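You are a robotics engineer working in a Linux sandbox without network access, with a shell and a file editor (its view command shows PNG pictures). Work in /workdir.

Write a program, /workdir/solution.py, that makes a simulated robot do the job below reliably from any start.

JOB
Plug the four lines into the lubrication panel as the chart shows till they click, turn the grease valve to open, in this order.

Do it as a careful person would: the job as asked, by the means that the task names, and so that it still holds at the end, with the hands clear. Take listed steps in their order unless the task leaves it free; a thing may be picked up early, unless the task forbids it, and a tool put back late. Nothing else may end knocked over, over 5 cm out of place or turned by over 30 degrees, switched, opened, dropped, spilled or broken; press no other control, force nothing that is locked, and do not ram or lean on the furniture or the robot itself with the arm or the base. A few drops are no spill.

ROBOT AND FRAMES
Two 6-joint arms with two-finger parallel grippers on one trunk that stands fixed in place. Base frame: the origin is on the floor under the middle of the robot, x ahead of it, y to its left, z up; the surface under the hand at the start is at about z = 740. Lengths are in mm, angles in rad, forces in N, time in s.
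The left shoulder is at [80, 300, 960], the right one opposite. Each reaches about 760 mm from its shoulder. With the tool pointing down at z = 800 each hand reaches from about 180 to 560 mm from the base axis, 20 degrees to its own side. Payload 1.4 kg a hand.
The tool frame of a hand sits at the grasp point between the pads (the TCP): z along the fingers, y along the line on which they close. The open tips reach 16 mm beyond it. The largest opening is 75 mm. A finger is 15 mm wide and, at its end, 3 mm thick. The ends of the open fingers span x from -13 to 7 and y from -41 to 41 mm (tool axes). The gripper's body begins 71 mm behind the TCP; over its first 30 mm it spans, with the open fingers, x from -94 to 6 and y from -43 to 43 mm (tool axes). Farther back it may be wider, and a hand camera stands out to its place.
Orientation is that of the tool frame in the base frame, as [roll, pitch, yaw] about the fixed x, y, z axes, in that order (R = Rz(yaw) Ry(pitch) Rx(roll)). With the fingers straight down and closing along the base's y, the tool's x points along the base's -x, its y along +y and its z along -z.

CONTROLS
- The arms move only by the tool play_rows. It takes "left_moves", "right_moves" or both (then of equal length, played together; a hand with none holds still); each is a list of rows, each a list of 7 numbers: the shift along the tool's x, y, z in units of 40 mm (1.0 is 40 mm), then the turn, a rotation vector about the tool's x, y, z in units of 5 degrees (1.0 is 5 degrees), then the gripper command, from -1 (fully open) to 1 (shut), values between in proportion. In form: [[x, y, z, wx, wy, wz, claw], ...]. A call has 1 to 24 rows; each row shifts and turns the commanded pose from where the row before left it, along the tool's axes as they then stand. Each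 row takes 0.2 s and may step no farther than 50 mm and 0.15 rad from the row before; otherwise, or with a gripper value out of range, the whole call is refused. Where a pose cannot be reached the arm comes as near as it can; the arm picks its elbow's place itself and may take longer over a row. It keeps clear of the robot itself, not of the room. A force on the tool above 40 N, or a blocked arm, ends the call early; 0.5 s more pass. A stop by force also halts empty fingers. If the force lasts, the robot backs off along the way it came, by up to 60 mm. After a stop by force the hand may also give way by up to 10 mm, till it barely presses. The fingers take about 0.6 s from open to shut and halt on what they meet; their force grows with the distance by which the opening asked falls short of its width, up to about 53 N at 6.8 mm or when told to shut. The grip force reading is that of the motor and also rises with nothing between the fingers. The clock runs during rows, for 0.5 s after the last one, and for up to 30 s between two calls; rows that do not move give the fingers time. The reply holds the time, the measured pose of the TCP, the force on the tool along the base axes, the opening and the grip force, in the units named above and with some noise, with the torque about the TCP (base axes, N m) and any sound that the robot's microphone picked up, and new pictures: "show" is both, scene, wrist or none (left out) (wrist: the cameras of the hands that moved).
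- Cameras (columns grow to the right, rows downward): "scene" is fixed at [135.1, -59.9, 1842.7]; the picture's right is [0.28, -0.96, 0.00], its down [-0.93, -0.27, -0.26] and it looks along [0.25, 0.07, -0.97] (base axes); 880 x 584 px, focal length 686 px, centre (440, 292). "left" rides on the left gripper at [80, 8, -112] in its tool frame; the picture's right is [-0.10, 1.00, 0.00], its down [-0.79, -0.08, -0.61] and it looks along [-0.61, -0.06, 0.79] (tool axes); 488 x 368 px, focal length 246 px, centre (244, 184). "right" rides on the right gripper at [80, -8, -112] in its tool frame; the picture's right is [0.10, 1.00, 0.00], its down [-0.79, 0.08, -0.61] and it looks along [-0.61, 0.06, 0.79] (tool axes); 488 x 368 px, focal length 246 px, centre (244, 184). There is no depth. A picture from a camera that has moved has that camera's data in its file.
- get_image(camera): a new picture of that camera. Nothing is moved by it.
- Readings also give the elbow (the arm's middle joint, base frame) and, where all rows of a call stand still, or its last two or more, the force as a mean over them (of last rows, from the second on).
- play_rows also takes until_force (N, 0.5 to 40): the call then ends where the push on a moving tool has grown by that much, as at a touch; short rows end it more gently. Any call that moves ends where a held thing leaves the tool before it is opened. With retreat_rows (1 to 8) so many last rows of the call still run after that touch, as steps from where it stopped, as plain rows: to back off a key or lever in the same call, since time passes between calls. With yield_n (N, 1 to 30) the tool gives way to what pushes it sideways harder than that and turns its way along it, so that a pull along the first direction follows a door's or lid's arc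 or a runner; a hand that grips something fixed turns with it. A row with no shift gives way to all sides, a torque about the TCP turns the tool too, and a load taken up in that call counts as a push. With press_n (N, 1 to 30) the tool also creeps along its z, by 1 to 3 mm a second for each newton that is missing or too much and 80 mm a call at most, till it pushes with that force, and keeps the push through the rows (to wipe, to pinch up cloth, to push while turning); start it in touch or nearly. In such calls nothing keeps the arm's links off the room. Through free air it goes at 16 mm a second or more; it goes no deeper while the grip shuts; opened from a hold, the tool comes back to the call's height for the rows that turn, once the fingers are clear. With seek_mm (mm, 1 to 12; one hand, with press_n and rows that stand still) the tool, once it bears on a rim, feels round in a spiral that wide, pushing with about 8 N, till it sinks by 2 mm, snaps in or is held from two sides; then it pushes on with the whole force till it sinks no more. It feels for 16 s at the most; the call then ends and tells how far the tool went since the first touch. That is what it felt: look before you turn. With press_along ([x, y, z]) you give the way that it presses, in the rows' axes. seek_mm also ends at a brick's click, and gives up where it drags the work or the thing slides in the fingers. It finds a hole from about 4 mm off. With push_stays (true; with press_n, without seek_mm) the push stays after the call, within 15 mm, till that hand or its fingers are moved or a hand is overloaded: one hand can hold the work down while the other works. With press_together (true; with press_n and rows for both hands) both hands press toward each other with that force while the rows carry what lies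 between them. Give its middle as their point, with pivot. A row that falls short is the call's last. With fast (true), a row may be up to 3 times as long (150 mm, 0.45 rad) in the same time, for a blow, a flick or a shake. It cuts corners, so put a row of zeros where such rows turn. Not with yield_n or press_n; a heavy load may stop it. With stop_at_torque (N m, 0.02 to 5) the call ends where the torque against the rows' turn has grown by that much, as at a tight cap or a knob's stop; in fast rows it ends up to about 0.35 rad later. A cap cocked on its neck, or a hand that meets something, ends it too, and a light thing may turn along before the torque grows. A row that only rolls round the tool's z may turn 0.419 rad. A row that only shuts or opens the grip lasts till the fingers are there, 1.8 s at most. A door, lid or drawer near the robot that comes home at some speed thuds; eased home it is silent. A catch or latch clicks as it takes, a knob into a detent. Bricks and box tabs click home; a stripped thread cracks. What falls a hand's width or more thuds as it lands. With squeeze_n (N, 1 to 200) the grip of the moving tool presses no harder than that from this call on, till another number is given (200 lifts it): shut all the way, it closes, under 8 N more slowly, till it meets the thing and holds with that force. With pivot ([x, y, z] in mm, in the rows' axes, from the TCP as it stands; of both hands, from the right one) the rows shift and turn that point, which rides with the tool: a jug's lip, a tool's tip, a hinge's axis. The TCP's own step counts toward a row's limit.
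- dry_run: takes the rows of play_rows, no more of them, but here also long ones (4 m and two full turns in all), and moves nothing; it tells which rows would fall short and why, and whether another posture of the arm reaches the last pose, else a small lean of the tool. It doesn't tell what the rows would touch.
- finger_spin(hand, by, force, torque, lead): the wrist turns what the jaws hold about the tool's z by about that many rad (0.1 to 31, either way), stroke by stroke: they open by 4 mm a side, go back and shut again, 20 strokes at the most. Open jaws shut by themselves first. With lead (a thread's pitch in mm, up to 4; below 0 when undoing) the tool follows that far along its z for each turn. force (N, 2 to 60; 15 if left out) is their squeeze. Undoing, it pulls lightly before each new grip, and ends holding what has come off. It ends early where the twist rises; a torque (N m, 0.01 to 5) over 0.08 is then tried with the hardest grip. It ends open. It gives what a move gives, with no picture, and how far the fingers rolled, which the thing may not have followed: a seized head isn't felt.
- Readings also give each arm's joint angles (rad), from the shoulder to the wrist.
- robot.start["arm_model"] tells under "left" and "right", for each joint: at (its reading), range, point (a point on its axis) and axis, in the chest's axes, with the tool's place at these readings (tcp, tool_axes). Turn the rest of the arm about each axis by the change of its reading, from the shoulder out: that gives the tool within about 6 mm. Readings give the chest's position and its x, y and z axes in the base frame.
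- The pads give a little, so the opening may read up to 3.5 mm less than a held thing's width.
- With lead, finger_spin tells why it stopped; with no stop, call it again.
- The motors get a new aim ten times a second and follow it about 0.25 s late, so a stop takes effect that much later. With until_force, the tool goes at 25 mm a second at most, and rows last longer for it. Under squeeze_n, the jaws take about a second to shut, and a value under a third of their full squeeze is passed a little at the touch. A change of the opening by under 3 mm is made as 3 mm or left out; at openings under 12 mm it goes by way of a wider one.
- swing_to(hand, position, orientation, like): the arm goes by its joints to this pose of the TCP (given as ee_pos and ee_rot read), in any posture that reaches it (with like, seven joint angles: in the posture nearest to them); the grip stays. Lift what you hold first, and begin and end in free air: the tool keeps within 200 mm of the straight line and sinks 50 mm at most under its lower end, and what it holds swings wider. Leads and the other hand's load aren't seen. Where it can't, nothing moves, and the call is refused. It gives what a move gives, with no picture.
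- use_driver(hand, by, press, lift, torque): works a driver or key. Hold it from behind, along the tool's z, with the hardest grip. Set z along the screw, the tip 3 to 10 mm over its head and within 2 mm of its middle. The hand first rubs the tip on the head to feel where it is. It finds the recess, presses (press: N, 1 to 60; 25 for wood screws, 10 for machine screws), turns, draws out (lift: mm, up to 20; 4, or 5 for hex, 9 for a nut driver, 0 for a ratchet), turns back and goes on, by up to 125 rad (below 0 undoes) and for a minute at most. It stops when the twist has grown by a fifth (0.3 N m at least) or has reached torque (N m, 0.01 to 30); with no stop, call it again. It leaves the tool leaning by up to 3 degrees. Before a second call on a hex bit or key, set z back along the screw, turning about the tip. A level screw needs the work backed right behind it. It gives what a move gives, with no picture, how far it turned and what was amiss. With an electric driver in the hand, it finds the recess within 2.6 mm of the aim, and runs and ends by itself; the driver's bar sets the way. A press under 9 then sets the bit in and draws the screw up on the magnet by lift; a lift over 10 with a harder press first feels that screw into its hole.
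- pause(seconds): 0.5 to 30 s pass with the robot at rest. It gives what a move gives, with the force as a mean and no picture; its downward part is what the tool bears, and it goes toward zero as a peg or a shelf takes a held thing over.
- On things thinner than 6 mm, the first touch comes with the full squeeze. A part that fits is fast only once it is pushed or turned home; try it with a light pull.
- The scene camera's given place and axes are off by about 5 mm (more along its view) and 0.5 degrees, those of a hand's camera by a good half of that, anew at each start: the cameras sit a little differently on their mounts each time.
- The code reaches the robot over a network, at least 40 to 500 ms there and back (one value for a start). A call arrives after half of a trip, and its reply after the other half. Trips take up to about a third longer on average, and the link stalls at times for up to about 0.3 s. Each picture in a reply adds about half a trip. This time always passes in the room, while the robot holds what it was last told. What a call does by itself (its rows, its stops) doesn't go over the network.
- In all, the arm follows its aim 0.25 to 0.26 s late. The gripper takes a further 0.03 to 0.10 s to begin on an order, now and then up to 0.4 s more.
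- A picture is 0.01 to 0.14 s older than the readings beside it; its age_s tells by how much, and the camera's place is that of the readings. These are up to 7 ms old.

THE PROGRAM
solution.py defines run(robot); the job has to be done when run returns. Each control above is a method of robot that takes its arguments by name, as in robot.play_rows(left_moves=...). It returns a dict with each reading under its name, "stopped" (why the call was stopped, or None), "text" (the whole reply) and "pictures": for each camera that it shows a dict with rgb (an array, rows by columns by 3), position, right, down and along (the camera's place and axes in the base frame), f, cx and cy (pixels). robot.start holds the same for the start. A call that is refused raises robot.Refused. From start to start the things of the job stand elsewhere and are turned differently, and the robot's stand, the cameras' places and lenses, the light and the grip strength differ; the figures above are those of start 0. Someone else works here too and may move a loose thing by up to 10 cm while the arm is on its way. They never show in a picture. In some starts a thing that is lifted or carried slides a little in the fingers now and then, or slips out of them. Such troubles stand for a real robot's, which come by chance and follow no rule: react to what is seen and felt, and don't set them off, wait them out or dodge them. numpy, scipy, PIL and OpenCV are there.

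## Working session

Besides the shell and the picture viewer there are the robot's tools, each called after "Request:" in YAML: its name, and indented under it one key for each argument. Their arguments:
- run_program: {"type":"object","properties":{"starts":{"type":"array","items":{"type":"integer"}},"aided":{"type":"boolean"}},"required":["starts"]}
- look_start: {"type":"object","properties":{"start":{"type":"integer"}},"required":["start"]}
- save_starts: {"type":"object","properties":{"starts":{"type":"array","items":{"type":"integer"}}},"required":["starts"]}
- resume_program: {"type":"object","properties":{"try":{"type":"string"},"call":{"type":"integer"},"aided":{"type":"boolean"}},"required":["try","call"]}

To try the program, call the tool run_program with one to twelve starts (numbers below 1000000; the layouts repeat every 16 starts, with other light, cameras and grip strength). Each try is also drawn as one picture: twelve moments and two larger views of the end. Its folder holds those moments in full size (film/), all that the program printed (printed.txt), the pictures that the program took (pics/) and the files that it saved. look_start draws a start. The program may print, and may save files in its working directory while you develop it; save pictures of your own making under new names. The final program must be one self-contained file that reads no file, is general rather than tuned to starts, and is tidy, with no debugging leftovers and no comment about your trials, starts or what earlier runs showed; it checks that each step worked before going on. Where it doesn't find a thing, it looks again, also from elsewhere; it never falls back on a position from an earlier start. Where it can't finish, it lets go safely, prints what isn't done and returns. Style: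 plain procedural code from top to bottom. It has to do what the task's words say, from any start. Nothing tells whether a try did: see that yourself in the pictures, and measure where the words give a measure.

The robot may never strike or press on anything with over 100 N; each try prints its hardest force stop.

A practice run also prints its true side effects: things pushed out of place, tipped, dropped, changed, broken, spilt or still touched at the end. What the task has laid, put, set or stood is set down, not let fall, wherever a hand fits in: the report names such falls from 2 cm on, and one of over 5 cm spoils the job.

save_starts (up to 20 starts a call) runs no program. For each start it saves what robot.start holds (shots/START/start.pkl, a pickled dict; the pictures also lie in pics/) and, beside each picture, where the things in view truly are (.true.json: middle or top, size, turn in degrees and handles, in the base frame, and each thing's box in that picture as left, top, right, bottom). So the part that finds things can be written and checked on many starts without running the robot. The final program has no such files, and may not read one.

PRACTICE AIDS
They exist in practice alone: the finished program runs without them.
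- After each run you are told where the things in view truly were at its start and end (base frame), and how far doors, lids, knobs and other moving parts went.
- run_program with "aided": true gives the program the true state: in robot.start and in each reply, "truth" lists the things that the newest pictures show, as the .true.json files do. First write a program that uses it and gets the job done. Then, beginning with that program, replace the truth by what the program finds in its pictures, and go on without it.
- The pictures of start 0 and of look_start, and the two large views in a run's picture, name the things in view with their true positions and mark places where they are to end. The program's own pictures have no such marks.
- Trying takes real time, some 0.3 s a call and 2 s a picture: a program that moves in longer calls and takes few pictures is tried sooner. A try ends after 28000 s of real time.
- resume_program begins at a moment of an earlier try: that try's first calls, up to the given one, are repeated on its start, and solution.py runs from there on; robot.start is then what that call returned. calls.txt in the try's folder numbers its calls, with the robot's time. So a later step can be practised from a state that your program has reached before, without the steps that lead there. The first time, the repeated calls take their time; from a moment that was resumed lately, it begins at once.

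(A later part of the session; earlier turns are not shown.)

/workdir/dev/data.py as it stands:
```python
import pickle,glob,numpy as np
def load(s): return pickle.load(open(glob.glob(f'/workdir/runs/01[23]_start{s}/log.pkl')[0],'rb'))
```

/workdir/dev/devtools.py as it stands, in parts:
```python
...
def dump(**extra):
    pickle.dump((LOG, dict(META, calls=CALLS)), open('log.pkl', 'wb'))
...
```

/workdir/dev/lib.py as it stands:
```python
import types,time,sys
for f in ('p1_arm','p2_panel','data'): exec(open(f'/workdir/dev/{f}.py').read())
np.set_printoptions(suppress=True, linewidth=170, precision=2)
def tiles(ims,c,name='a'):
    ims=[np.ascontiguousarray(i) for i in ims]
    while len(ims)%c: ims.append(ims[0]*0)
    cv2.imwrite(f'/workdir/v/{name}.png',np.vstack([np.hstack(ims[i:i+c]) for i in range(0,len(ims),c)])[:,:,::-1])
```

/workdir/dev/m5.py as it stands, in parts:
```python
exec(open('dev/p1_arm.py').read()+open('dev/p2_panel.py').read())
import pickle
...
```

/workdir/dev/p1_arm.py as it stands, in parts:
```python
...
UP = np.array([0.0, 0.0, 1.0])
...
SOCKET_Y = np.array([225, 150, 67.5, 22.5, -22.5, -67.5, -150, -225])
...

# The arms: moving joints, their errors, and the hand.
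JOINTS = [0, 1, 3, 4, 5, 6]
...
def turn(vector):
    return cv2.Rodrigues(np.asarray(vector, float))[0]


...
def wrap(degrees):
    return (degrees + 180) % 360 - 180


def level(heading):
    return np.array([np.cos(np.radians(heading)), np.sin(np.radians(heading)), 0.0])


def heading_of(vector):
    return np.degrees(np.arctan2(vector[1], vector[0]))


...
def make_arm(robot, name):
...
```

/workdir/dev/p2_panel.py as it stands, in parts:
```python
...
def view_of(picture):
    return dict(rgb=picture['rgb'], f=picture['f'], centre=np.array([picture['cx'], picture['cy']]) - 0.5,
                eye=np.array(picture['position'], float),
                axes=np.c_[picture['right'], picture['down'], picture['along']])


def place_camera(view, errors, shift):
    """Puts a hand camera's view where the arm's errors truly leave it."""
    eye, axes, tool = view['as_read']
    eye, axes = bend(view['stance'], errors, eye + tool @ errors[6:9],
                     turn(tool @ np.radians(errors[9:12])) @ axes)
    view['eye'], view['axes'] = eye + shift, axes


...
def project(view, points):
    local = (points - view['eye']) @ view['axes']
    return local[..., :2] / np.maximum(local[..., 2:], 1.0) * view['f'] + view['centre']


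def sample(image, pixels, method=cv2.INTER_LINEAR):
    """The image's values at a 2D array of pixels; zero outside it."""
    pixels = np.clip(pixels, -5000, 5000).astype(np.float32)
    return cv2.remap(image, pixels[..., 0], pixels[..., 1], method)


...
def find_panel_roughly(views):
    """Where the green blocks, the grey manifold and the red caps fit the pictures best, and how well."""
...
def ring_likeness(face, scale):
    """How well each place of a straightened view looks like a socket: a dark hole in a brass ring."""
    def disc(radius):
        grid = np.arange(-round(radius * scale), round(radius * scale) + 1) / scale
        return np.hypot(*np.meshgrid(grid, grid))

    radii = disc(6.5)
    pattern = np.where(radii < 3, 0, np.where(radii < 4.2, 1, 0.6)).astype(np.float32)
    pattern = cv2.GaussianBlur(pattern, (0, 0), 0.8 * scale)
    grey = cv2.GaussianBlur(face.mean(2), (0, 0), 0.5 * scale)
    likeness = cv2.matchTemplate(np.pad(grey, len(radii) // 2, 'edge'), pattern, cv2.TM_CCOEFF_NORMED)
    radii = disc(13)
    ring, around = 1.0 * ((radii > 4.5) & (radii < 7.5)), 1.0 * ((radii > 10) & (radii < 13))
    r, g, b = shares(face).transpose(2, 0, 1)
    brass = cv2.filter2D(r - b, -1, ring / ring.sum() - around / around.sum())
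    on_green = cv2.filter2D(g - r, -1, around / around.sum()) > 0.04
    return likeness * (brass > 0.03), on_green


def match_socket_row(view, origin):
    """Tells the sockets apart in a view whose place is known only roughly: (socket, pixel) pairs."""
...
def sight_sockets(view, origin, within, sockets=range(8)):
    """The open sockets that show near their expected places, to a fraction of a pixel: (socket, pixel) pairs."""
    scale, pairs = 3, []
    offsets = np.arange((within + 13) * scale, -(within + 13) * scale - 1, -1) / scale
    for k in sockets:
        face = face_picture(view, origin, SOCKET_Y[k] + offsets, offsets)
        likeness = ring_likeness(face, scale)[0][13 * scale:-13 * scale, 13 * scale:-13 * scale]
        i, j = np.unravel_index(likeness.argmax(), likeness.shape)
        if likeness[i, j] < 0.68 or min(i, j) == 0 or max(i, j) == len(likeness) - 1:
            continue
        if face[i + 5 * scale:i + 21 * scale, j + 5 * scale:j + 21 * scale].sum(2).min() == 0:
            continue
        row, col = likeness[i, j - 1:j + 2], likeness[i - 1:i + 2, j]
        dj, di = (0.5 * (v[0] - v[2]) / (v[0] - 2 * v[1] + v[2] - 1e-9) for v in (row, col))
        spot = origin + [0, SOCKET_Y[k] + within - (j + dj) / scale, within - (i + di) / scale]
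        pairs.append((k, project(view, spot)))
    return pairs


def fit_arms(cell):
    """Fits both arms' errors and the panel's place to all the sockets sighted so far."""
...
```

View /workdir/v/a.png

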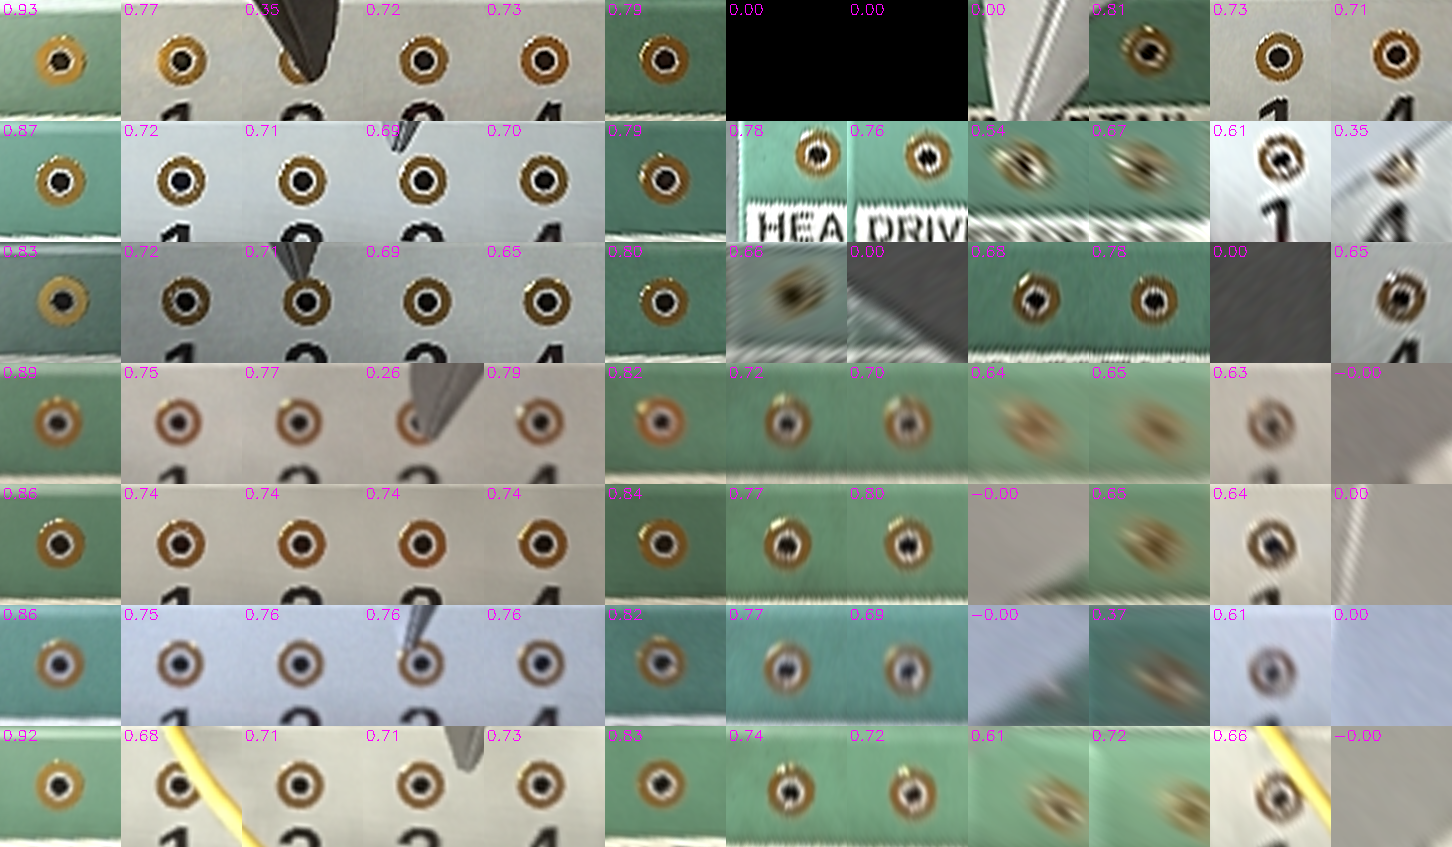

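```bash
cd /workdir && python3 - <<'EOF'
s=open('dev/p2_panel.py').read()
s=s.replace("radii = disc(6.5)\n    pattern = np.where(radii < 3, 0, np.where(radii < 4.2, 1, 0.6)).astype(np.float32)\n    pattern = cv2.GaussianBlur(pattern, (0, 0), 0.8 * scale)",
"radii = disc(5.4)\n    pattern = np.where(radii < 3, 0, np.where(radii < 4.2, 1, 0.5)).astype(np.float32)\n    pattern = cv2.GaussianBlur(pattern, (0, 0), 0.7 * scale)")
s=s.replace("""        if likeness[i, j] < 0.68 or min(i, j) == 0 or max(i, j) == len(likeness) - 1:
            continue
        if face[i + 5 * scale:i + 21 * scale, j + 5 * scale:j + 21 * scale].sum(2).min() == 0:
            continue
""","""        if likeness[i, j] < 0.7 or min(i, j) == 0 or max(i, j) == len(likeness) - 1:
            continue
""")
s=s.replace("""        pairs.append((k, project(view, spot)))
    return pairs
""","""        if in_picture(view, spot + [[0, 8, 8], [0, -8, -8], [0, 8, -8], [0, -8, 8]]).all():
            pairs.append((k, project(view, spot)))
    return pairs
""")
s=s.replace("def sample(image,","""def in_picture(view, points):
    pixels = project(view, points)
    return ((pixels > 0) & (pixels < np.array(view['rgb'].shape[1::-1]) - 1)).all(-1)


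def sample(image,""")
open('dev/p2_panel.py','w').write(s)
EOF
cat > dev/recal.py <<'EOF'
exec(open('/workdir/dev/lib.py').read())
def recal(s,verbose=True):
    L,E=load(s); st=pickle.load(open(f'/workdir/shots/{s}/start.pkl','rb')); rb=types.SimpleNamespace(start=st)
    cell=dict(arms=[make_arm(rb,'left'),make_arm(rb,'right')])
    cell['origin']=cell['rough_origin']=find_panel_roughly([view_of(st['pictures']['scene'])])[0]
    for arm in cell['arms']:
        good=0
        for view in [v for v in L if v['tag']=='calibrate' and v['hand']==arm['name']]:
            if good>=7: break
            place_camera(view,arm['errors'],arm['shift'])
            pairs = match_socket_row(view, cell['origin']) if good == 0 else sight_sockets(view, cell['origin'], 14 if good>2 else 22)
            if len(pairs)<2: continue
            for _ in range(2):
                arm['sightings'] = arm['sightings'][:good] + [(view, pairs)]
                fit_arms(cell)
                pairs = sight_sockets(view, cell['origin'], 4) or pairs
            good+=1
    piv=np.array([t['pivot'] for t in E['truth'] if 'pivot' in t])[0]
    if verbose: print(s,cell['origin']-piv+[70,0,32],*[' '.join('%d:%.1f'%(len(p),np.abs(project(v,cell['origin']+np.array([[0,SOCKET_Y[k],0] for k,_ in p]))-[u for _,u in p]).max()) for v,p in a['sightings'])+' |' for a in cell['arms']])
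    for v in L:
        a=cell['arms'][v['hand']=='right']; place_camera(v,a['errors'],a['shift'])
    E.update(origin=cell['origin'],table=cell['table'],errors=[a['errors'] for a in cell['arms']],piv=piv); del E['calls']
    pickle.dump(([v for v in L],E),open(f'/workdir/dev/rc{s}.pkl','wb'))
for s in map(int,sys.argv[1:]): recal(s)
EOF
export OMP_NUM_THREADS=1; python3 dev/recal.py 0 1 2 3 4 5 6 7 > /tmp/a.txt & python3 dev/recal.py 8 9 10 11 12 13 14 15 > /tmp/b.txt; wait; cat /tmp/a.txt /tmp/b.txt
```

```text
0 [-2.81  0.53 -3.61] 6:0.3 5:0.6 4:0.7 4:0.2 5:0.6 6:0.2 5:0.2 | 8:0.7 5:0.9 3:1.0 5:0.6 5:0.6 6:0.4 5:0.4 |
1 [-2.71  1.1  -5.04] 7:0.8 5:1.4 4:1.0 5:0.4 5:0.4 6:0.4 5:0.6 | 7:0.9 5:1.5 5:0.6 6:0.4 5:0.7 5:0.5 4:0.6 |
2 [-3.72  0.03 -3.4 ] 7:0.6 5:0.3 3:0.5 4:0.2 4:0.3 7:0.3 5:0.4 | 6:0.8 5:1.0 3:2.1 5:0.3 4:0.4 6:1.1 5:0.9 |
3 [-2.46 -0.85 -5.29] 6:0.7 5:0.4 3:0.6 5:0.4 5:0.3 7:0.2 5:0.3 | 7:0.2 5:0.7 3:0.4 4:0.4 3:0.3 6:0.3 5:0.2 |
4 [-3.    0.46 -4.11] 7:1.3 5:0.3 3:2.2 5:0.3 5:0.3 7:0.6 5:0.6 | 7:1.0 5:0.4 4:0.5 5:0.8 4:0.3 6:0.2 5:0.5 |
5 [-1.75 -0.65 -5.01] 7:1.2 5:1.0 5:0.7 6:0.5 5:0.5 5:0.7 4:0.7 | 7:0.9 5:0.6 3:0.8 4:0.4 5:0.4 6:0.3 5:0.5 |
6 [-3.37 -0.31 -3.54] 8:0.9 5:0.7 3:2.7 4:0.3 4:1.1 7:0.6 5:0.5 | 7:1.1 5:0.4 3:0.8 4:0.4 4:0.2 6:0.6 5:0.7 |
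7 [-1.94 -0.89 -4.27] 6:0.8 5:1.4 4:1.2 5:0.5 5:0.3 6:0.5 5:0.5 | 7:0.4 5:0.4 3:1.3 5:0.3 4:0.5 6:0.3 5:0.4 |
8 [-3.12  0.06 -4.71] 7:0.9 5:0.5 4:0.4 5:0.5 5:0.3 6:0.4 5:0.7 | 6:2.2 5:0.4 3:1.9 5:0.8 4:0.5 6:0.4 5:0.8 |
9 [-1.59 -0.23 -3.52] 6:0.4 5:0.3 4:0.6 4:0.3 5:0.4 6:0.4 5:0.5 | 6:0.9 5:0.4 5:0.5 5:0.3 5:0.7 5:0.1 6:0.3 |
10 [-4.22 -0.41 -4.73] 7:1.0 6:0.6 4:0.8 4:0.3 4:0.5 7:0.3 5:0.7 | 8:0.8 5:0.9 4:1.7 4:0.8 4:0.2 6:1.1 5:0.9 |
11 [-1.62  0.3  -4.31] 7:1.1 5:0.9 3:0.4 5:0.4 4:0.4 7:0.8 5:0.8 | 7:1.0 5:0.8 3:1.2 5:0.3 4:0.8 7:0.2 5:0.3 |
12 [-2.12  0.39 -3.02] 7:1.6 5:0.9 3:1.0 5:0.7 4:0.4 6:0.3 5:0.5 | 7:1.4 5:0.3 2:0.6 4:0.4 4:0.3 6:0.6 5:0.6 |
13 [-2.44 -0.18 -4.77] 7:1.9 5:0.6 5:0.3 4:0.4 6:0.4 5:0.6 6:0.5 | 7:1.7 5:0.7 4:0.8 6:0.5 5:0.3 6:0.6 5:0.7 |
14 [-2.93 -0.5  -2.9 ] 7:1.5 5:0.6 4:0.9 4:0.4 5:0.3 7:0.4 5:1.0 | 7:1.6 5:0.6 4:1.1 5:0.3 5:0.7 6:0.3 5:0.6 |
15 [-1.08  0.61 -4.9 ] 7:0.3 5:0.5 6:0.3 5:0.3 5:0.3 7:0.1 5:0.1 | 6:1.2 5:0.5 5:0.4 5:0.2 6:0.5 5:1.4 6:0.2 |
```

```bash
cd /workdir && cat >> dev/data.py <<'EOF'
def rc(s): return pickle.load(open(f'/workdir/dev/rc{s}.pkl','rb'))
def true_plugs(E):
    """(colour, centre, direction) in the calibrated frame"""
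    off=E['origin']-E['piv']+[70,0,32]; out=[]
    for T in [t for t in E['truth'] if t['name'].endswith('grease line')]:
        col=T['name'].split()[0]
        for t in E['truth']:
            if t['name']==col+' line plug':
                c=np.array(t['centre']); e=min((np.array(k) for k in T['corners']),key=lambda k:np.linalg.norm(k-c)); d=(c-e)/np.linalg.norm(c-e)
                out.append((col,c+off,d))
    return out
EOF
python3 - <<'EOF'
exec(open('dev/lib.py').read())
ims=[]
for s in range(16):
    L,E=rc(s); n=0
    for v in [v for v in L if v['tag']=='above']:
        col,c,d=min(true_plugs(E),key=lambda p:np.linalg.norm(p[1]-v['plug'][1])+100*(p[0]!=v['plug'][0]))
        u=project(v,c); im=cv2.getRectSubPix(v['rgb'],(64,80),tuple(map(float,u))); im=cv2.resize(im,None,fx=2,fy=2,interpolation=cv2.INTER_CUBIC)
        for sv in (-26,-12,10,26):
            p=(project(v,c+d*sv)-u)*2+[63.5,79.5]; cv2.circle(im,tuple(np.round(p).astype(int).tolist()),1,(255,0,255),-1)
        cv2.putText(im,str(s),(2,12),0,.4,(255,255,255),1); ims.append(im)
print(len(ims)); tiles(ims[:120],15)
EOF
```

```text
105
```

View /workdir/v/a.png

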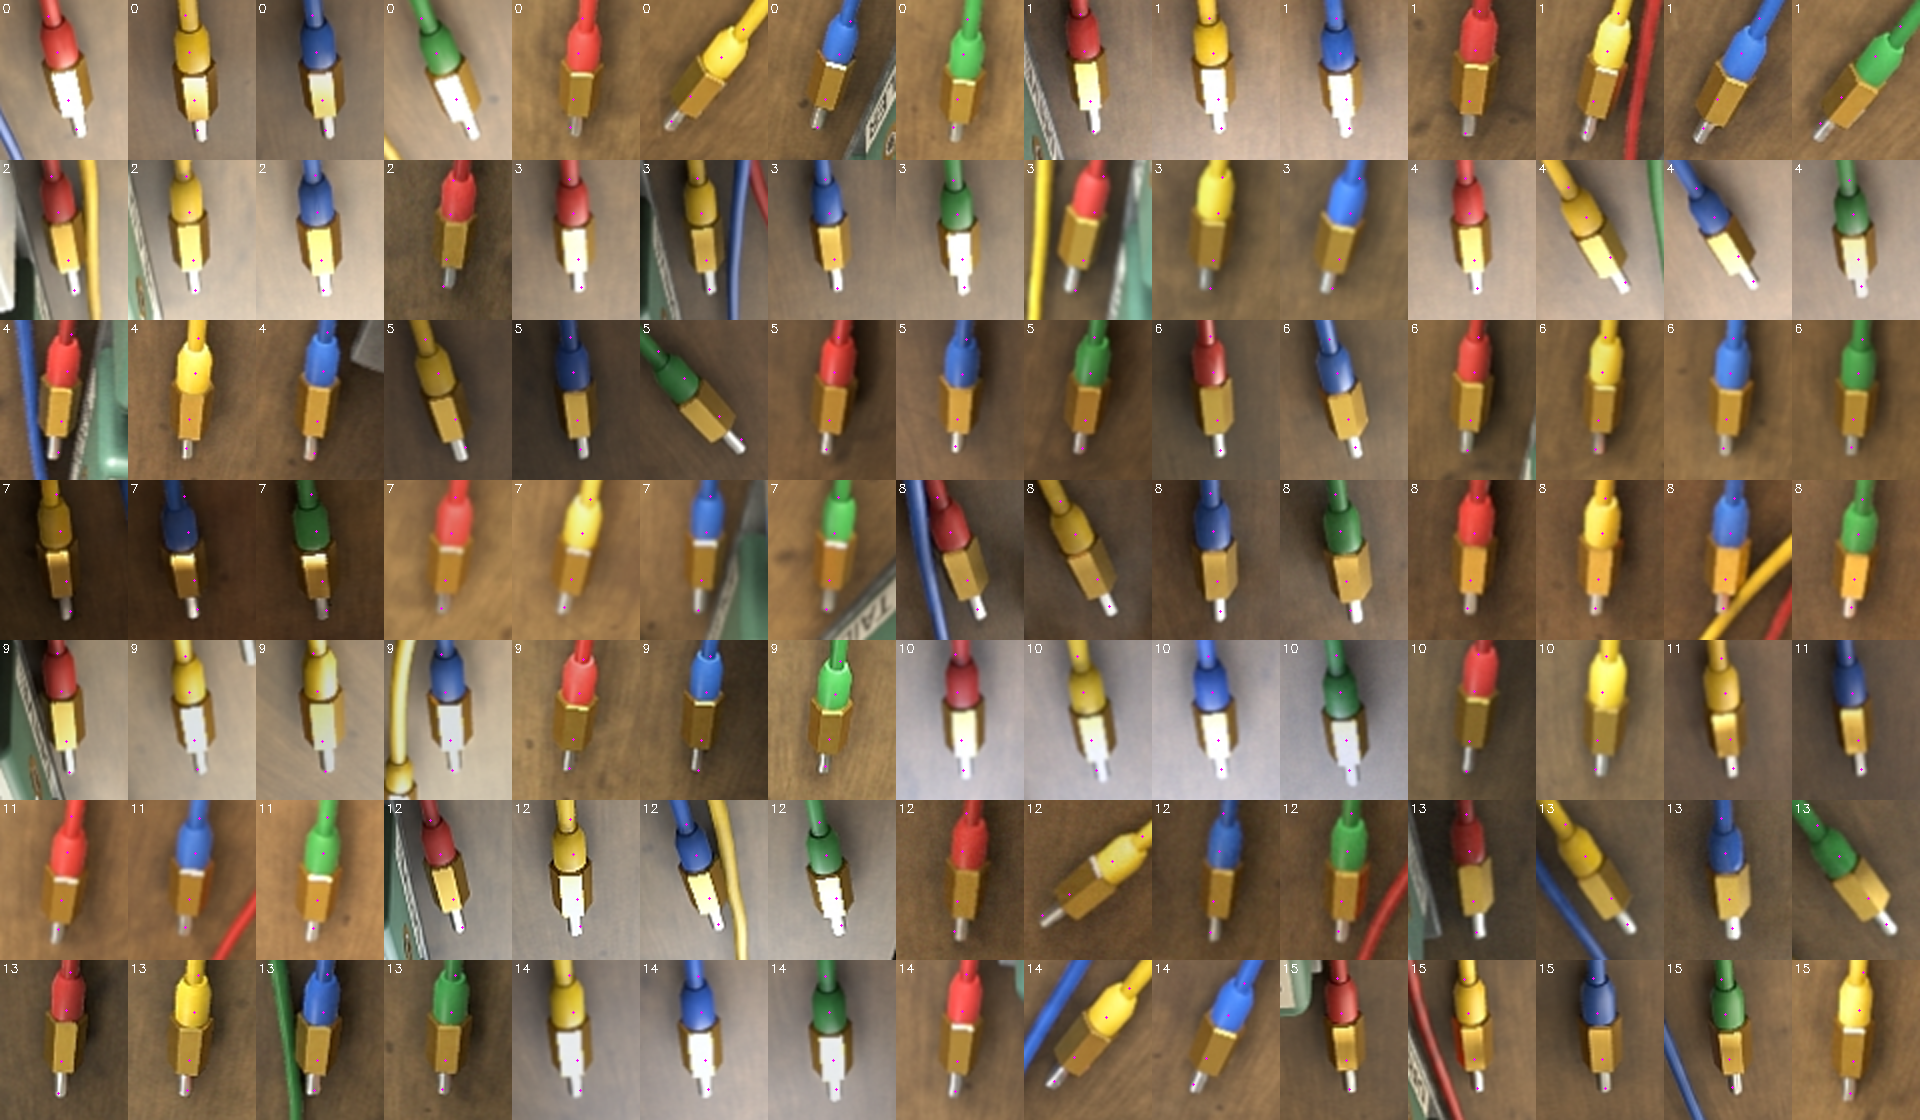

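```bash
cd /workdir && python3 - <<'EOF'
exec(open('dev/lib.py').read())
C=dict(red=(255,0,0),blue=(60,90,255),green=(0,220,0),yellow=(255,255,0),hex=(200,120,0),wood=(120,120,120))
ims=[]
for mode in (0,1):
  im=np.zeros((800,900,3),np.uint8)
  for x in np.arange(-1,2.1,.5): cv2.line(im,(int(x*280+300),0),(int(x*280+300),800),(50,50,50)); cv2.putText(im,str(x),(int(x*280+300),790),0,.4,(255,255,255))
  for y in np.arange(-2,1.1,.5): cv2.line(im,(0,int(250-y*230)),(900,int(250-y*230)),(50,50,50)); cv2.putText(im,str(y),(0,int(250-y*230)),0,.4,(255,255,255))
  for s in range(16):
    L,E=rc(s)
    for v in L:
        if v['tag']=='calibrate': continue
        rgb=v['rgb'].astype(np.float32)+4
        ref=rgb[310:,150:340].reshape(-1,3).mean(0); ref/=ref[1]
        if mode: rgb=rgb/ref
        for col,c,d in true_plugs(E):
            n=np.cross(UP,d)
            for name,p in ((col,c-d*17+UP*3),(col,c-d*34-UP*1),('hex',c+UP*6),('wood',c+n*22-UP*7),('wood',c+d*40-UP*7)):
                u=project(v,p)
                if not (5<u[0]<483 and 5<u[1]<290) or (u[1]>140 and (v['tag']=='above' or abs(u[0]-244)<(u[1]-120)*.7)): continue
                r,g,b=cv2.getRectSubPix(rgb,(1,1),tuple(map(float,u)))[0,0]
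                cv2.circle(im,(int(np.log(r/g)*280+300),int(250-np.log(b/g)*230)),2,C[name],-1)
  ims.append(im)
tiles(ims,2)
EOF
```

```text
(no output)
```

View /workdir/v/a.png

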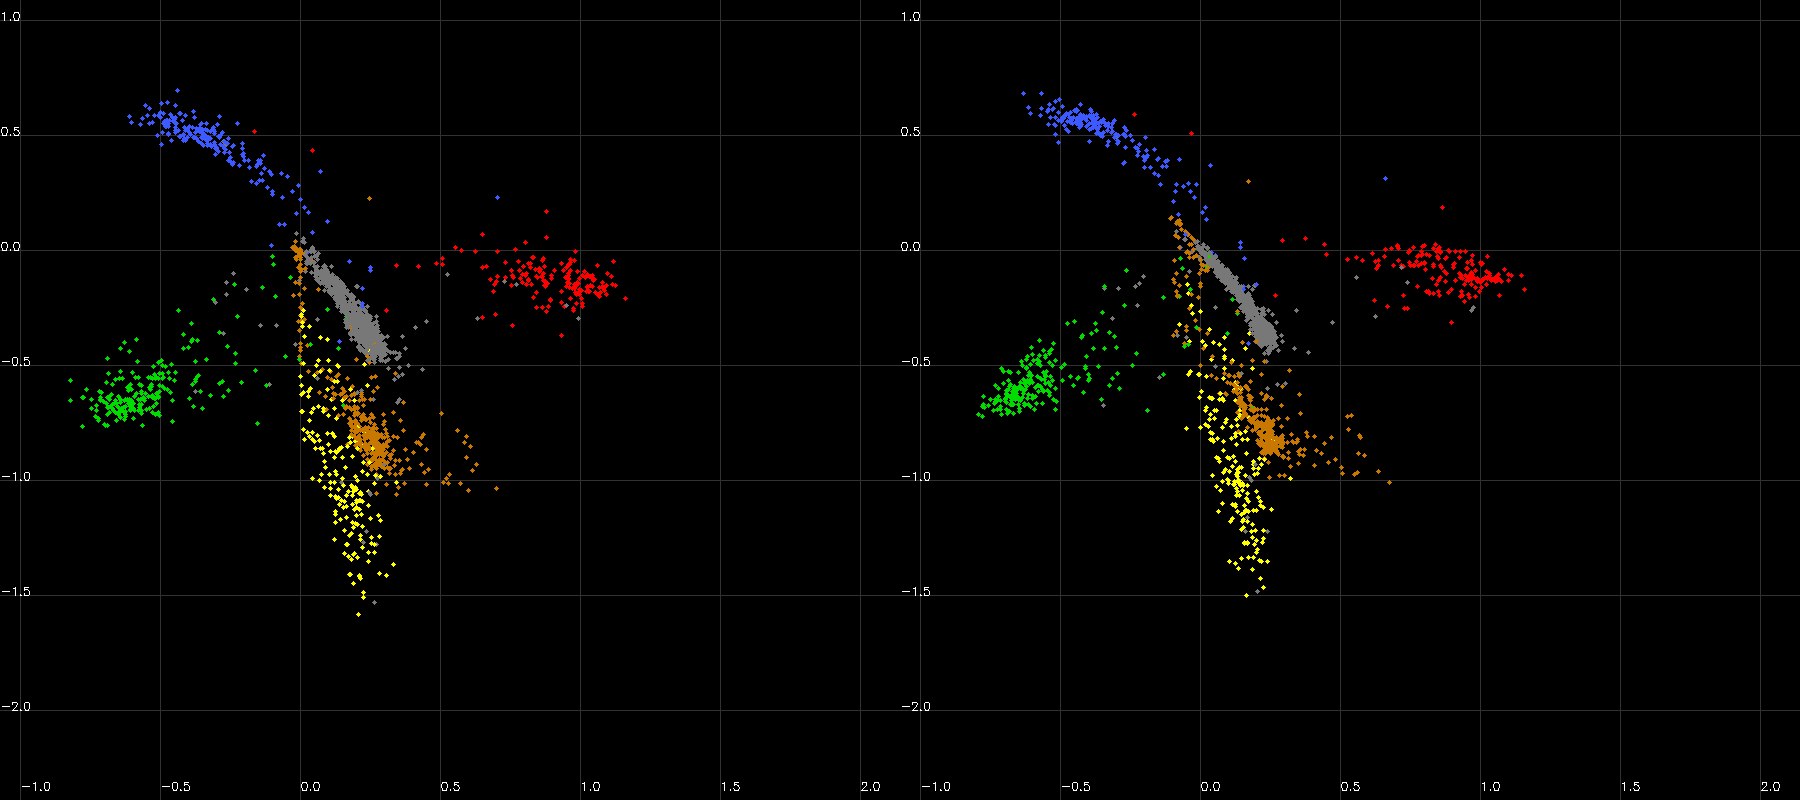

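```bash
cd /workdir && cat > dev/p3_plug.py <<'EOF'
# ---------------------------------------------------------------- the plugs

def colour_maps(view):
    """How surely each pixel has each line's colour; brass counts as yellow. The grey hand sets the white."""
    if 'colours' not in view:
        rgb = view['rgb'].astype(np.float32) + 4
        logs = np.log(rgb / rgb[310:, 150:340].mean((0, 1)))
        u, v = logs[..., 0] - logs[..., 1], logs[..., 2] - logs[..., 1]
        measures = dict(red=(u + 0.6 * v - 0.17) / 0.25, blue=(v - u - 0.22) / 0.3,
                        green=np.minimum(-u - 0.1, -v - 0.15) / 0.17,
                        yellow=np.minimum(-v - 1.6 * u - 0.12, 2 * u + 0.45) / 0.2)
        view['colours'] = {name: np.clip(measure, 0, 1) for name, measure in measures.items()}
        channels = cv2.GaussianBlur(np.dstack([logs.mean(2), 1.5 * u, 1.5 * v]), (0, 0), 0.7)
        dx, dy = (cv2.Sobel(channels, cv2.CV_32F, *order) / 8 for order in ((1, 0), (0, 1)))
        xx, yy, xy = (dx * dx).sum(2), (dy * dy).sum(2), (dx * dy).sum(2)
        strongest = cv2.GaussianBlur(cv2.dilate(xx + yy, np.ones((5, 5))), (0, 0), 1)
        view['edges'] = np.dstack([xx - yy, 2 * xy]) / (strongest + 0.003)[..., None]
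    return view['colours']


def lying(heading):
    """The axes of a level plug: toward its tip, across it, and up."""
    return turn(np.radians(heading) * UP)


def plug_outline(view, centre, axes, roll):
    """Points on the plug's visible edges, in its own axes, with their weights and their directions in the picture."""
    def rings(profile, count=20, first=0.0):
        angles = np.radians(first + np.arange(count) * 360 / count)
        return np.array([[along, r * np.cos(a), r * np.sin(a)] for along, r in profile for a in angles])

    def pixels(points):
        return project(view, centre + points @ axes.T).astype(np.float32)

    parts = [rings([(-45, 3), (-26, 3)]), rings(BOOT), rings(NUT, 6, roll), rings(PIN)]
    hulls = [part[cv2.convexHull(pixels(part), returnPoints=False)[:, 0]] for part in parts]
    eye, nut, nut_edges = (view['eye'] - centre) @ axes, parts[2], set()
    for k in range(6):
        facet = [k, (k + 1) % 6, (k + 1) % 6 + 6, k + 6]
        middle = nut[facet].mean(0)
        if (eye - middle)[1:] @ middle[1:] > 0:
            nut_edges |= {tuple(sorted(pair)) for pair in zip(facet, np.roll(facet, 1))}
    segments = [(1, a, b) for a, b in zip(hulls[1], np.roll(hulls[1], 1, 0))]
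    segments += [(2, nut[i], nut[j]) for i, j in sorted(nut_edges)]
    segments += [(3, a, b) for a, b in zip(hulls[3], np.roll(hulls[3], 1, 0))]
    points, weights, directions = [], [], []
    for part, a, b in segments:
        run = pixels(b) - pixels(a)
        length, angle = np.linalg.norm(run), np.arctan2(run[1], run[0])
        count = int(length / 1.5) + 1
        nearer = [pixels(hull) for hull in (hulls[:part] if eye[0] < 0 else hulls[part + 1:])]
        for point in a + (np.arange(count)[:, None] + 0.5) / count * (b - a):
            if all(cv2.pointPolygonTest(hull, pixels(point).tolist(), True) < -0.5 for hull in nearer):
                points.append(point)
                weights.append(length / count * (1, 0.7, 2)[part - 1])
                directions.append([-np.cos(2 * angle), -np.sin(2 * angle)])
    return np.array(points), np.array(weights), np.array(directions)


def fit_plug(view, centre, axes, spread, roll=0.0, half_width=9.0):
    """Moves the plug's outline onto the picture's edges: its middle, its axes and how well they match.

    spread is how far it may be off along, across and up, and in pitch and heading.
    """
    colour_maps(view)
    points, weights, directions = plug_outline(view, centre, axes, roll)
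    weights = weights * (np.abs(points[:, 1]) < half_width)
    spread, random = np.array(spread, float), np.random.default_rng(0)

    def turns(guesses):
        return Rotation.from_rotvec(np.c_[0 * guesses[:, 0], np.radians(guesses[:, 3:] * spread[3:])]).as_matrix()

    best = np.zeros((12, 5))
    for scatter in (1.0, 0.5, 0.35, 0.25, 0.18, 0.12, 0.08, 0.05):
        guesses = np.r_[best, np.repeat(best, 60, 0) + scatter * random.normal(size=(720, 5))]
        moved = (guesses * spread)[:, None, :3] + points @ turns(guesses).transpose(0, 2, 1)
        aligned = (sample(view['edges'], project(view, centre + moved @ axes.T)) * directions).sum(2)
        match = np.maximum(aligned, -0.1) @ weights / weights.sum()
        order = np.argsort(0.006 * (guesses ** 2).sum(1) - match)[:12]
        best = guesses[order]
    best = best.mean(0, keepdims=True)
    return centre + axes @ (best[0] * spread)[:3], axes @ turns(best)[0], match[order].mean()


def spot_plugs(view, colour, spots):
    """Where among these spots a plug of the colour seems to lie: (likeness, middle, heading), the best first."""
    def patch(alongs, acrosses):
        return [(a, sign * b, 0) for a in alongs for b in acrosses for sign in (-1, 1)]

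    maps = colour_maps(view)
    spots = spots[in_picture(view, spots)]
    thick = cv2.blur(maps[colour], (3, 3))
    rim = np.array([4 * level(heading) for heading in range(0, 360, 60)])
    spots = spots[sample(thick, project(view, spots[:, None] + rim)).mean(1) > 0.55] if len(spots) else spots
    if len(spots) == 0:
        return []
    headings = np.arange(0, 360, 10)
    frames = np.array([lying(heading) for heading in headings])

    def cover(image, points):
        offsets = ((np.array(points, float) + [18, 0, 0]) @ frames.transpose(0, 2, 1)).reshape(-1, 3)
        return sample(image, project(view, spots[:, None] + offsets)).reshape(len(spots), len(headings), -1).mean(2)

    own, brass, nut = maps[colour], maps['yellow'], patch((-5, 0, 5), (2, 5.5))
    likeness = (cover(own, patch((-21, -18, -15), (1, 4))) + 0.4 * cover(own, patch((-31, -36, -41), (0.5,)))
                - cover(own, patch((-38, -33), (8,)) + patch((-21, -15), (11.5,)))
                + 0.5 * cover(brass, nut) - 0.8 * cover(own, nut if colour != 'yellow' else patch((19, 23), (0, 5))) - 0.3)
    found = []
    while len(found) < 4 and likeness.max() > 0.6:
        i, j = np.unravel_index(likeness.argmax(), likeness.shape)
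        found.append((likeness[i, j], spots[i] + 18 * level(headings[j]), headings[j]))
        likeness[np.linalg.norm(spots - spots[i], axis=1) < 25] = 0
    return found


EOF
python3 - <<'EOF'
s=open('/workdir/dev/p1_arm.py').read()
s=s.replace("# The arms: moving joints","""# A plug's parts as (place along it from its middle, radius).
BOOT = [(-26, 4), (-20, 6), (-12, 6)]
NUT = [(-12, 8.08), (10, 8.08)]
PIN = [(10, 2.75), (24.5, 2.75), (26, 1.2)]

# The arms: moving joints""")
open('/workdir/dev/p1_arm.py','w').write(s)
EOF
sed -i "s/('p1_arm','p2_panel','data')/('p1_arm','p2_panel','p3_plug','data')/" dev/lib.py
cat >> dev/lib.py <<'EOF'
def overlay(v,c,A,roll=0,size=(64,80),z=2,text=''):
    u=project(v,c); im=cv2.getRectSubPix(v['rgb'],size,tuple(map(float,u))); im=cv2.resize(im,None,fx=z,fy=z,interpolation=cv2.INTER_CUBIC)
    for p in (project(v,c+plug_outline(v,c,A,roll)[0]@A.T)-u)*z+np.array(size)*z/2-.5:
        x,y=np.round(p).astype(int)
        if 0<=x<im.shape[1] and 0<=y<im.shape[0]: im[y,x]=(255,0,255)
    cv2.putText(im,text,(2,12),0,.4,(255,255,255),1); return im
EOF
cat > dev/t1.py <<'EOF'
exec(open('/workdir/dev/lib.py').read())
ims=[];R=[]
for s in range(16):
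    L,E=rc(s)
    for v in [v for v in L if v['tag']=='above']:
        col,c,d=min(true_plugs(E),key=lambda p:np.linalg.norm(p[1]-v['plug'][1])+100*(p[0]!=v['plug'][0]))
        t0=time.time()
        g=np.mgrid[-60:61:2.,-60:61:2.].reshape(2,-1).T
        f=spot_plugs(v,col,np.c_[c[:2]+g+[.7,.3],np.full(len(g),E['table']+7)]); t1=time.time()
        if not f: print('none',s,col); continue
        c2,A,m=fit_plug(v,f[0][1],lying(f[0][2]),(3,2,.01,.01,6))
        e=lying(heading_of(d)).T@(c2-c); e0=lying(heading_of(d)).T@(f[0][1]-c)
        R.append([f[0][0],f[1][0] if len(f)>1 else 0,m,e0[0],e0[1],wrap(f[0][2]-heading_of(d)),e[0],e[1],wrap(heading_of(A[:,0])-heading_of(d)),t1-t0,time.time()-t1])
        if abs(e[0])>3 or abs(e[1])>2.5 or abs(R[-1][8])>5 or R[-1][1]>0: print(s,col,np.array(R[-1]))
        ims.append(overlay(v,c2,A,text='%d %.2f %.2f'%(s,f[0][0],m)))
R=np.array(R); print(R.mean(0),R.std(0),R.min(0),R.max(0),sep='\n'); tiles(ims,15)
EOF
python3 dev/t1.py
```

```text
0 red [1.26 0.6  0.42 0.3  1.3  0.   2.34 1.23 0.05 0.03 0.08]
0 yellow [1.53 0.9  0.4  8.3  1.3  0.   4.74 1.23 0.19 0.04 0.08]
0 blue [ 1.46  0.82  0.46  8.35  0.95 -2.39  2.81  0.69 -0.05  0.03  0.1 ]
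0 green [ 1.34  0.83  0.4   2.3   1.3   0.    4.41  1.08 -0.94  0.03  0.09]
0 red [1.59 0.83 0.53 3.7  2.7  0.   2.6  1.82 1.   0.03 0.11]
0 yellow [ 1.6   1.1   0.41  7.7  -1.3   0.    3.63  0.3   0.41  0.04  0.09]
0 blue [ 1.57  0.6   0.58  3.64 -1.45 -2.39 -0.23 -1.03  0.99  0.03  0.11]
0 green [ 1.6   0.65  0.54  7.7   0.7   0.    5.57  1.29 -0.02  0.04  0.09]
1 yellow [ 1.39  0.85  0.42 -3.73 -0.55 -2.39  0.79 -0.59  0.11  0.03  0.1 ]
1 blue [ 1.24  0.61  0.55  6.27 -0.96 -2.39  3.01 -1.16 -1.03  0.02  0.07]
1 red [1.6  0.85 0.57 0.84 0.64 3.07 0.11 0.77 0.16 0.02 0.09]
1 yellow [ 1.54  0.75  0.48  5.72  0.46 -2.39  2.24  0.82  0.55  0.03  0.07]
1 blue [ 1.6   0.8   0.55  7.72  0.38 -2.39  6.02  1.05 -0.97  0.02  0.07]
1 green [1.6  0.87 0.51 9.7  2.7  0.   6.5  2.47 0.86 0.02 0.07]
2 yellow [ 1.6   1.1   0.39 -1.67 -0.77  2.39  0.43 -1.04 -0.21  0.03  0.08]
2 blue [ 1.51  0.66  0.47  0.19  1.32  4.76  1.09 -0.03  1.24  0.02  0.08]
2 red [ 1.6   0.85  0.55  1.7   2.7   0.   -2.32  2.37  0.05  0.02  0.07]
3 red [ 1.31  0.83  0.43  4.27 -0.88 -2.39  0.93 -0.17 -0.85  0.03  0.09]
3 yellow [ 1.59  0.84  0.43  4.33 -0.52  2.39  1.46  0.53  1.12  0.03  0.08]
3 blue [ 1.6   0.61  0.47  2.3  -0.7   0.    0.33 -0.02  0.89  0.02  0.1 ]
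3 red [ 1.6   0.    0.56  1.96 -4.21 -2.87 -1.39 -2.9  -0.28  0.03  0.1 ]
3 yellow [ 1.6   1.    0.51 -0.3  -1.3   0.   -1.76 -2.01 -1.09  0.04  0.11]
3 blue [ 1.59  0.7   0.57  1.75 -1.23  2.39  0.81 -2.26 -0.32  0.04  0.09]
4 red [ 1.59  0.82  0.46  0.27 -0.71 -2.39  0.83 -0.02 -0.23  0.02  0.08]
4 yellow [ 1.6   1.1   0.42  6.22 -1.22 -4.76  3.4  -1.18 -1.48  0.03  0.1 ]
4 blue [ 1.59  0.7   0.48  2.07  0.09  0.54  1.85 -0.38  0.13  0.03  0.08]
4 green [ 1.4   0.8   0.45  2.18  1.49  4.76  4.34 -0.36  0.9   0.03  0.11]
4 yellow [ 1.59  1.05  0.43  7.72  0.38 -2.39  3.89  0.01  1.46  0.03  0.09]
5 yellow [ 1.6   1.03  0.5   9.81 -2.12 -4.62  4.91 -1.65 -2.65  0.03  0.07]
5 blue [ 1.59  0.61  0.52  6.21 -1.06 -2.87  2.96  0.27  1.47  0.02  0.08]
5 green [ 1.6   0.81  0.57  3.71 -2.21  0.54  4.06 -2.56 -1.33  0.02  0.07]
5 red [ 1.6   0.85  0.47  3.75  0.38 -4.97  0.72  0.49 -1.34  0.02  0.07]
5 blue [1.6  0.69 0.5  5.39 0.74 2.26 0.97 0.25 2.43 0.02 0.07]
5 green [ 1.6   0.84  0.53  1.34 -0.53 -4.62  0.4  -0.43 -2.16  0.02  0.07]
6 blue [ 1.59  0.69  0.48  4.27 -0.88 -2.39  3.71 -0.28  1.1   0.02  0.07]
6 red [ 1.6   0.83  0.56  1.7  -1.3   0.   -0.36 -0.45 -0.24  0.02  0.07]
6 yellow [ 1.6   0.9   0.47  3.73  1.09 -1.77  0.62  1.12  0.19  0.03  0.07]
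6 blue [ 1.6   0.6   0.55  3.73  0.55 -2.39  2.02  0.76  0.39  0.02  0.08]
6 green [ 1.6   0.61  0.56  1.7   0.7   0.    1.88 -0.04  0.75  0.02  0.08]
7 yellow [ 1.54  0.85  0.45 10.42 -2.55 -2.87  2.72 -1.95  0.6   0.05  0.09]
7 blue [ 1.6   0.8   0.48  4.3  -2.7   0.    2.69 -2.7   1.39  0.03  0.1 ]
7 green [ 1.59  0.6   0.45  6.18 -2.96 -2.39  3.23 -1.62 -0.01  0.02  0.09]
7 red [ 1.58  0.85  0.53  5.25  1.39  3.07  0.23  0.39 -0.2   0.03  0.1 ]
7 yellow [ 1.6   0.99  0.44  5.7  -1.3   0.    1.08 -0.53 -0.04  0.06  0.11]
7 green [ 1.59  0.81  0.54  1.96  0.84  0.26 -1.21  0.76 -0.61  0.03  0.09]
8 yellow [ 1.59  1.06  0.45  2.07 -0.01 -2.26  3.81 -0.44  0.18  0.04  0.1 ]
8 blue [ 1.59  0.81  0.46  4.16 -1.48 -5.24  2.8  -0.38 -0.72  0.03  0.08]
8 green [1.54 0.7  0.43 4.24 1.49 2.49 4.35 1.49 1.8  0.02 0.07]
8 red [1.6  0.85 0.49 5.56 1.37 5.24 0.26 0.66 0.92 0.03 0.07]
8 yellow [ 1.59  1.02  0.43  1.64  0.84  4.76  1.41 -0.12  1.18  0.03  0.07]
8 blue [ 1.6   0.75  0.51  2.75  0.06  3.07  1.23 -0.4  -0.14  0.02  0.07]
8 green [ 1.6   0.61  0.53  5.7   0.7   0.    3.04 -0.19 -0.93  0.02  0.07]
9 yellow [ 1.32  0.88  0.35 -2.44  1.64  3.87  0.86  0.65  1.63  0.03  0.1 ]
9 red [ 1.59  0.84  0.45  1.7  -1.3   0.   -0.01 -0.52  0.64  0.03  0.11]
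9 blue [ 1.6   0.67  0.46  1.39 -0.36  2.57 -0.52 -0.83 -0.01  0.03  0.11]
10 red [ 1.31  0.84  0.4   2.31  2.16  2.87  2.66  1.18 -2.26  0.03  0.12]
10 yellow [1.39 0.84 0.37 0.19 1.32 4.76 4.89 1.35 0.38 0.03 0.1 ]
10 blue [ 1.21  0.62  0.46  2.27 -0.8  -2.39  2.98 -0.2   0.34  0.03  0.08]
10 green [ 1.26  0.    0.42  4.27 -0.88 -2.39  6.17  0.16  0.69  0.02  0.07]
10 yellow [1.57 1.02 0.45 1.47 2.83 4.76 0.05 1.93 1.9  0.03 0.1 ]
11 yellow [ 1.55  0.98  0.41  6.34 -0.17  4.76  3.39 -0.7   0.12  0.03  0.08]
11 blue [ 1.6   0.61  0.49  4.27 -0.88 -2.39  1.7  -0.64  0.94  0.02  0.07]
11 red [ 1.6   0.85  0.5   9.7   0.7   0.    4.86  0.28 -1.08  0.02  0.07]
11 green [ 1.6   0.    0.54  7.7  -1.3   0.    4.25 -0.47  0.    0.02  0.06]
12 red [ 1.53  0.82  0.37  4.18 -1.23 -7.13  0.35 -0.58 -3.36  0.02  0.07]
12 yellow [ 1.33  0.93  0.42 -1.67 -0.77  2.39  2.8  -1.79 -1.65  0.02  0.07]
12 blue [ 1.51  0.76  0.39  4.21  2.08  5.24  2.1  -0.06  0.16  0.02  0.08]
12 green [ 1.35  0.79  0.41  1.56 -2.03 -4.62  3.61 -1.06 -1.23  0.04  0.08]
12 red [1.6  0.85 0.52 5.46 3.16 4.76 1.74 2.41 0.86 0.03 0.12]
12 yellow [1.6  1.31 0.44 5.61 3.55 7.65 2.49 2.09 1.6  0.04 0.11]
12 blue [ 1.53  0.    0.51  3.73  0.55 -2.39  3.    2.03  0.38  0.03  0.11]
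12 green [1.51 0.77 0.54 5.56 1.37 5.24 2.6  0.89 1.65 0.03 0.11]
13 yellow [ 1.6   1.11  0.53  6.03 -0.33  2.87  4.62 -0.53  1.4   0.05  0.1 ]
13 blue [ 1.57  0.79  0.52  6.22 -1.22 -4.76  3.72  0.25 -0.1   0.03  0.08]
13 green [ 1.6   0.87  0.53  6.27 -0.96 -2.39  3.58 -0.71  2.02  0.02  0.07]
13 yellow [ 1.58  0.99  0.34  5.57 -1.77 -4.76  0.98 -0.79  1.17  0.03  0.07]
14 yellow [ 1.38  0.85  0.39 -1.65 -2.13 -0.54  1.8  -2.27 -0.88  0.02  0.07]
14 blue [ 1.18  0.6   0.45  2.18  1.49  4.76  2.48 -1.22 -0.34  0.02  0.07]
14 green [ 1.39  0.61  0.42  2.3  -0.7   0.    4.25 -0.2  -1.02  0.02  0.07]
14 red [ 1.6   0.79  0.55  3.7   0.7   0.    0.31  0.22 -0.78  0.02  0.09]
14 yellow [ 1.6   1.13  0.49 -0.54 -0.47 -5.24  2.02 -0.17 -0.08  0.05  0.08]
14 blue [1.6  0.79 0.55 5.67 0.94 2.39 1.32 0.5  2.68 0.03 0.1 ]
15 red [ 1.59  0.84  0.39  2.27 -0.8  -2.39  0.27  0.66 -1.    0.02  0.1 ]
15 yellow [ 1.57  0.87  0.34  3.97  0.69 -2.57  1.02  0.72 -1.34  0.04  0.1 ]
15 blue [ 1.53  0.71  0.5   2.24  1.39  2.39  0.28  0.4  -2.32  0.03  0.09]
15 green [ 1.42  0.73  0.42  1.62  2.49 -0.13  2.02  1.19 -0.28  0.03  0.11]
15 yellow [ 1.6   0.8   0.48  7.34 -1.13  2.57  2.6  -1.25  1.05  0.05  0.12]
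[ 1.53  0.65  0.47  3.42 -0.06 -0.14  1.89 -0.03  0.08  0.03  0.09]
[0.11 0.36 0.06 2.91 1.5  3.11 1.89 1.12 1.15 0.01 0.02]
[ 1.18  0.    0.34 -3.73 -4.21 -7.13 -2.71 -2.9  -3.36  0.02  0.06]
[ 1.6   1.31  0.58 10.42  3.55  7.65  6.5   2.47  2.68  0.06  0.12]
```

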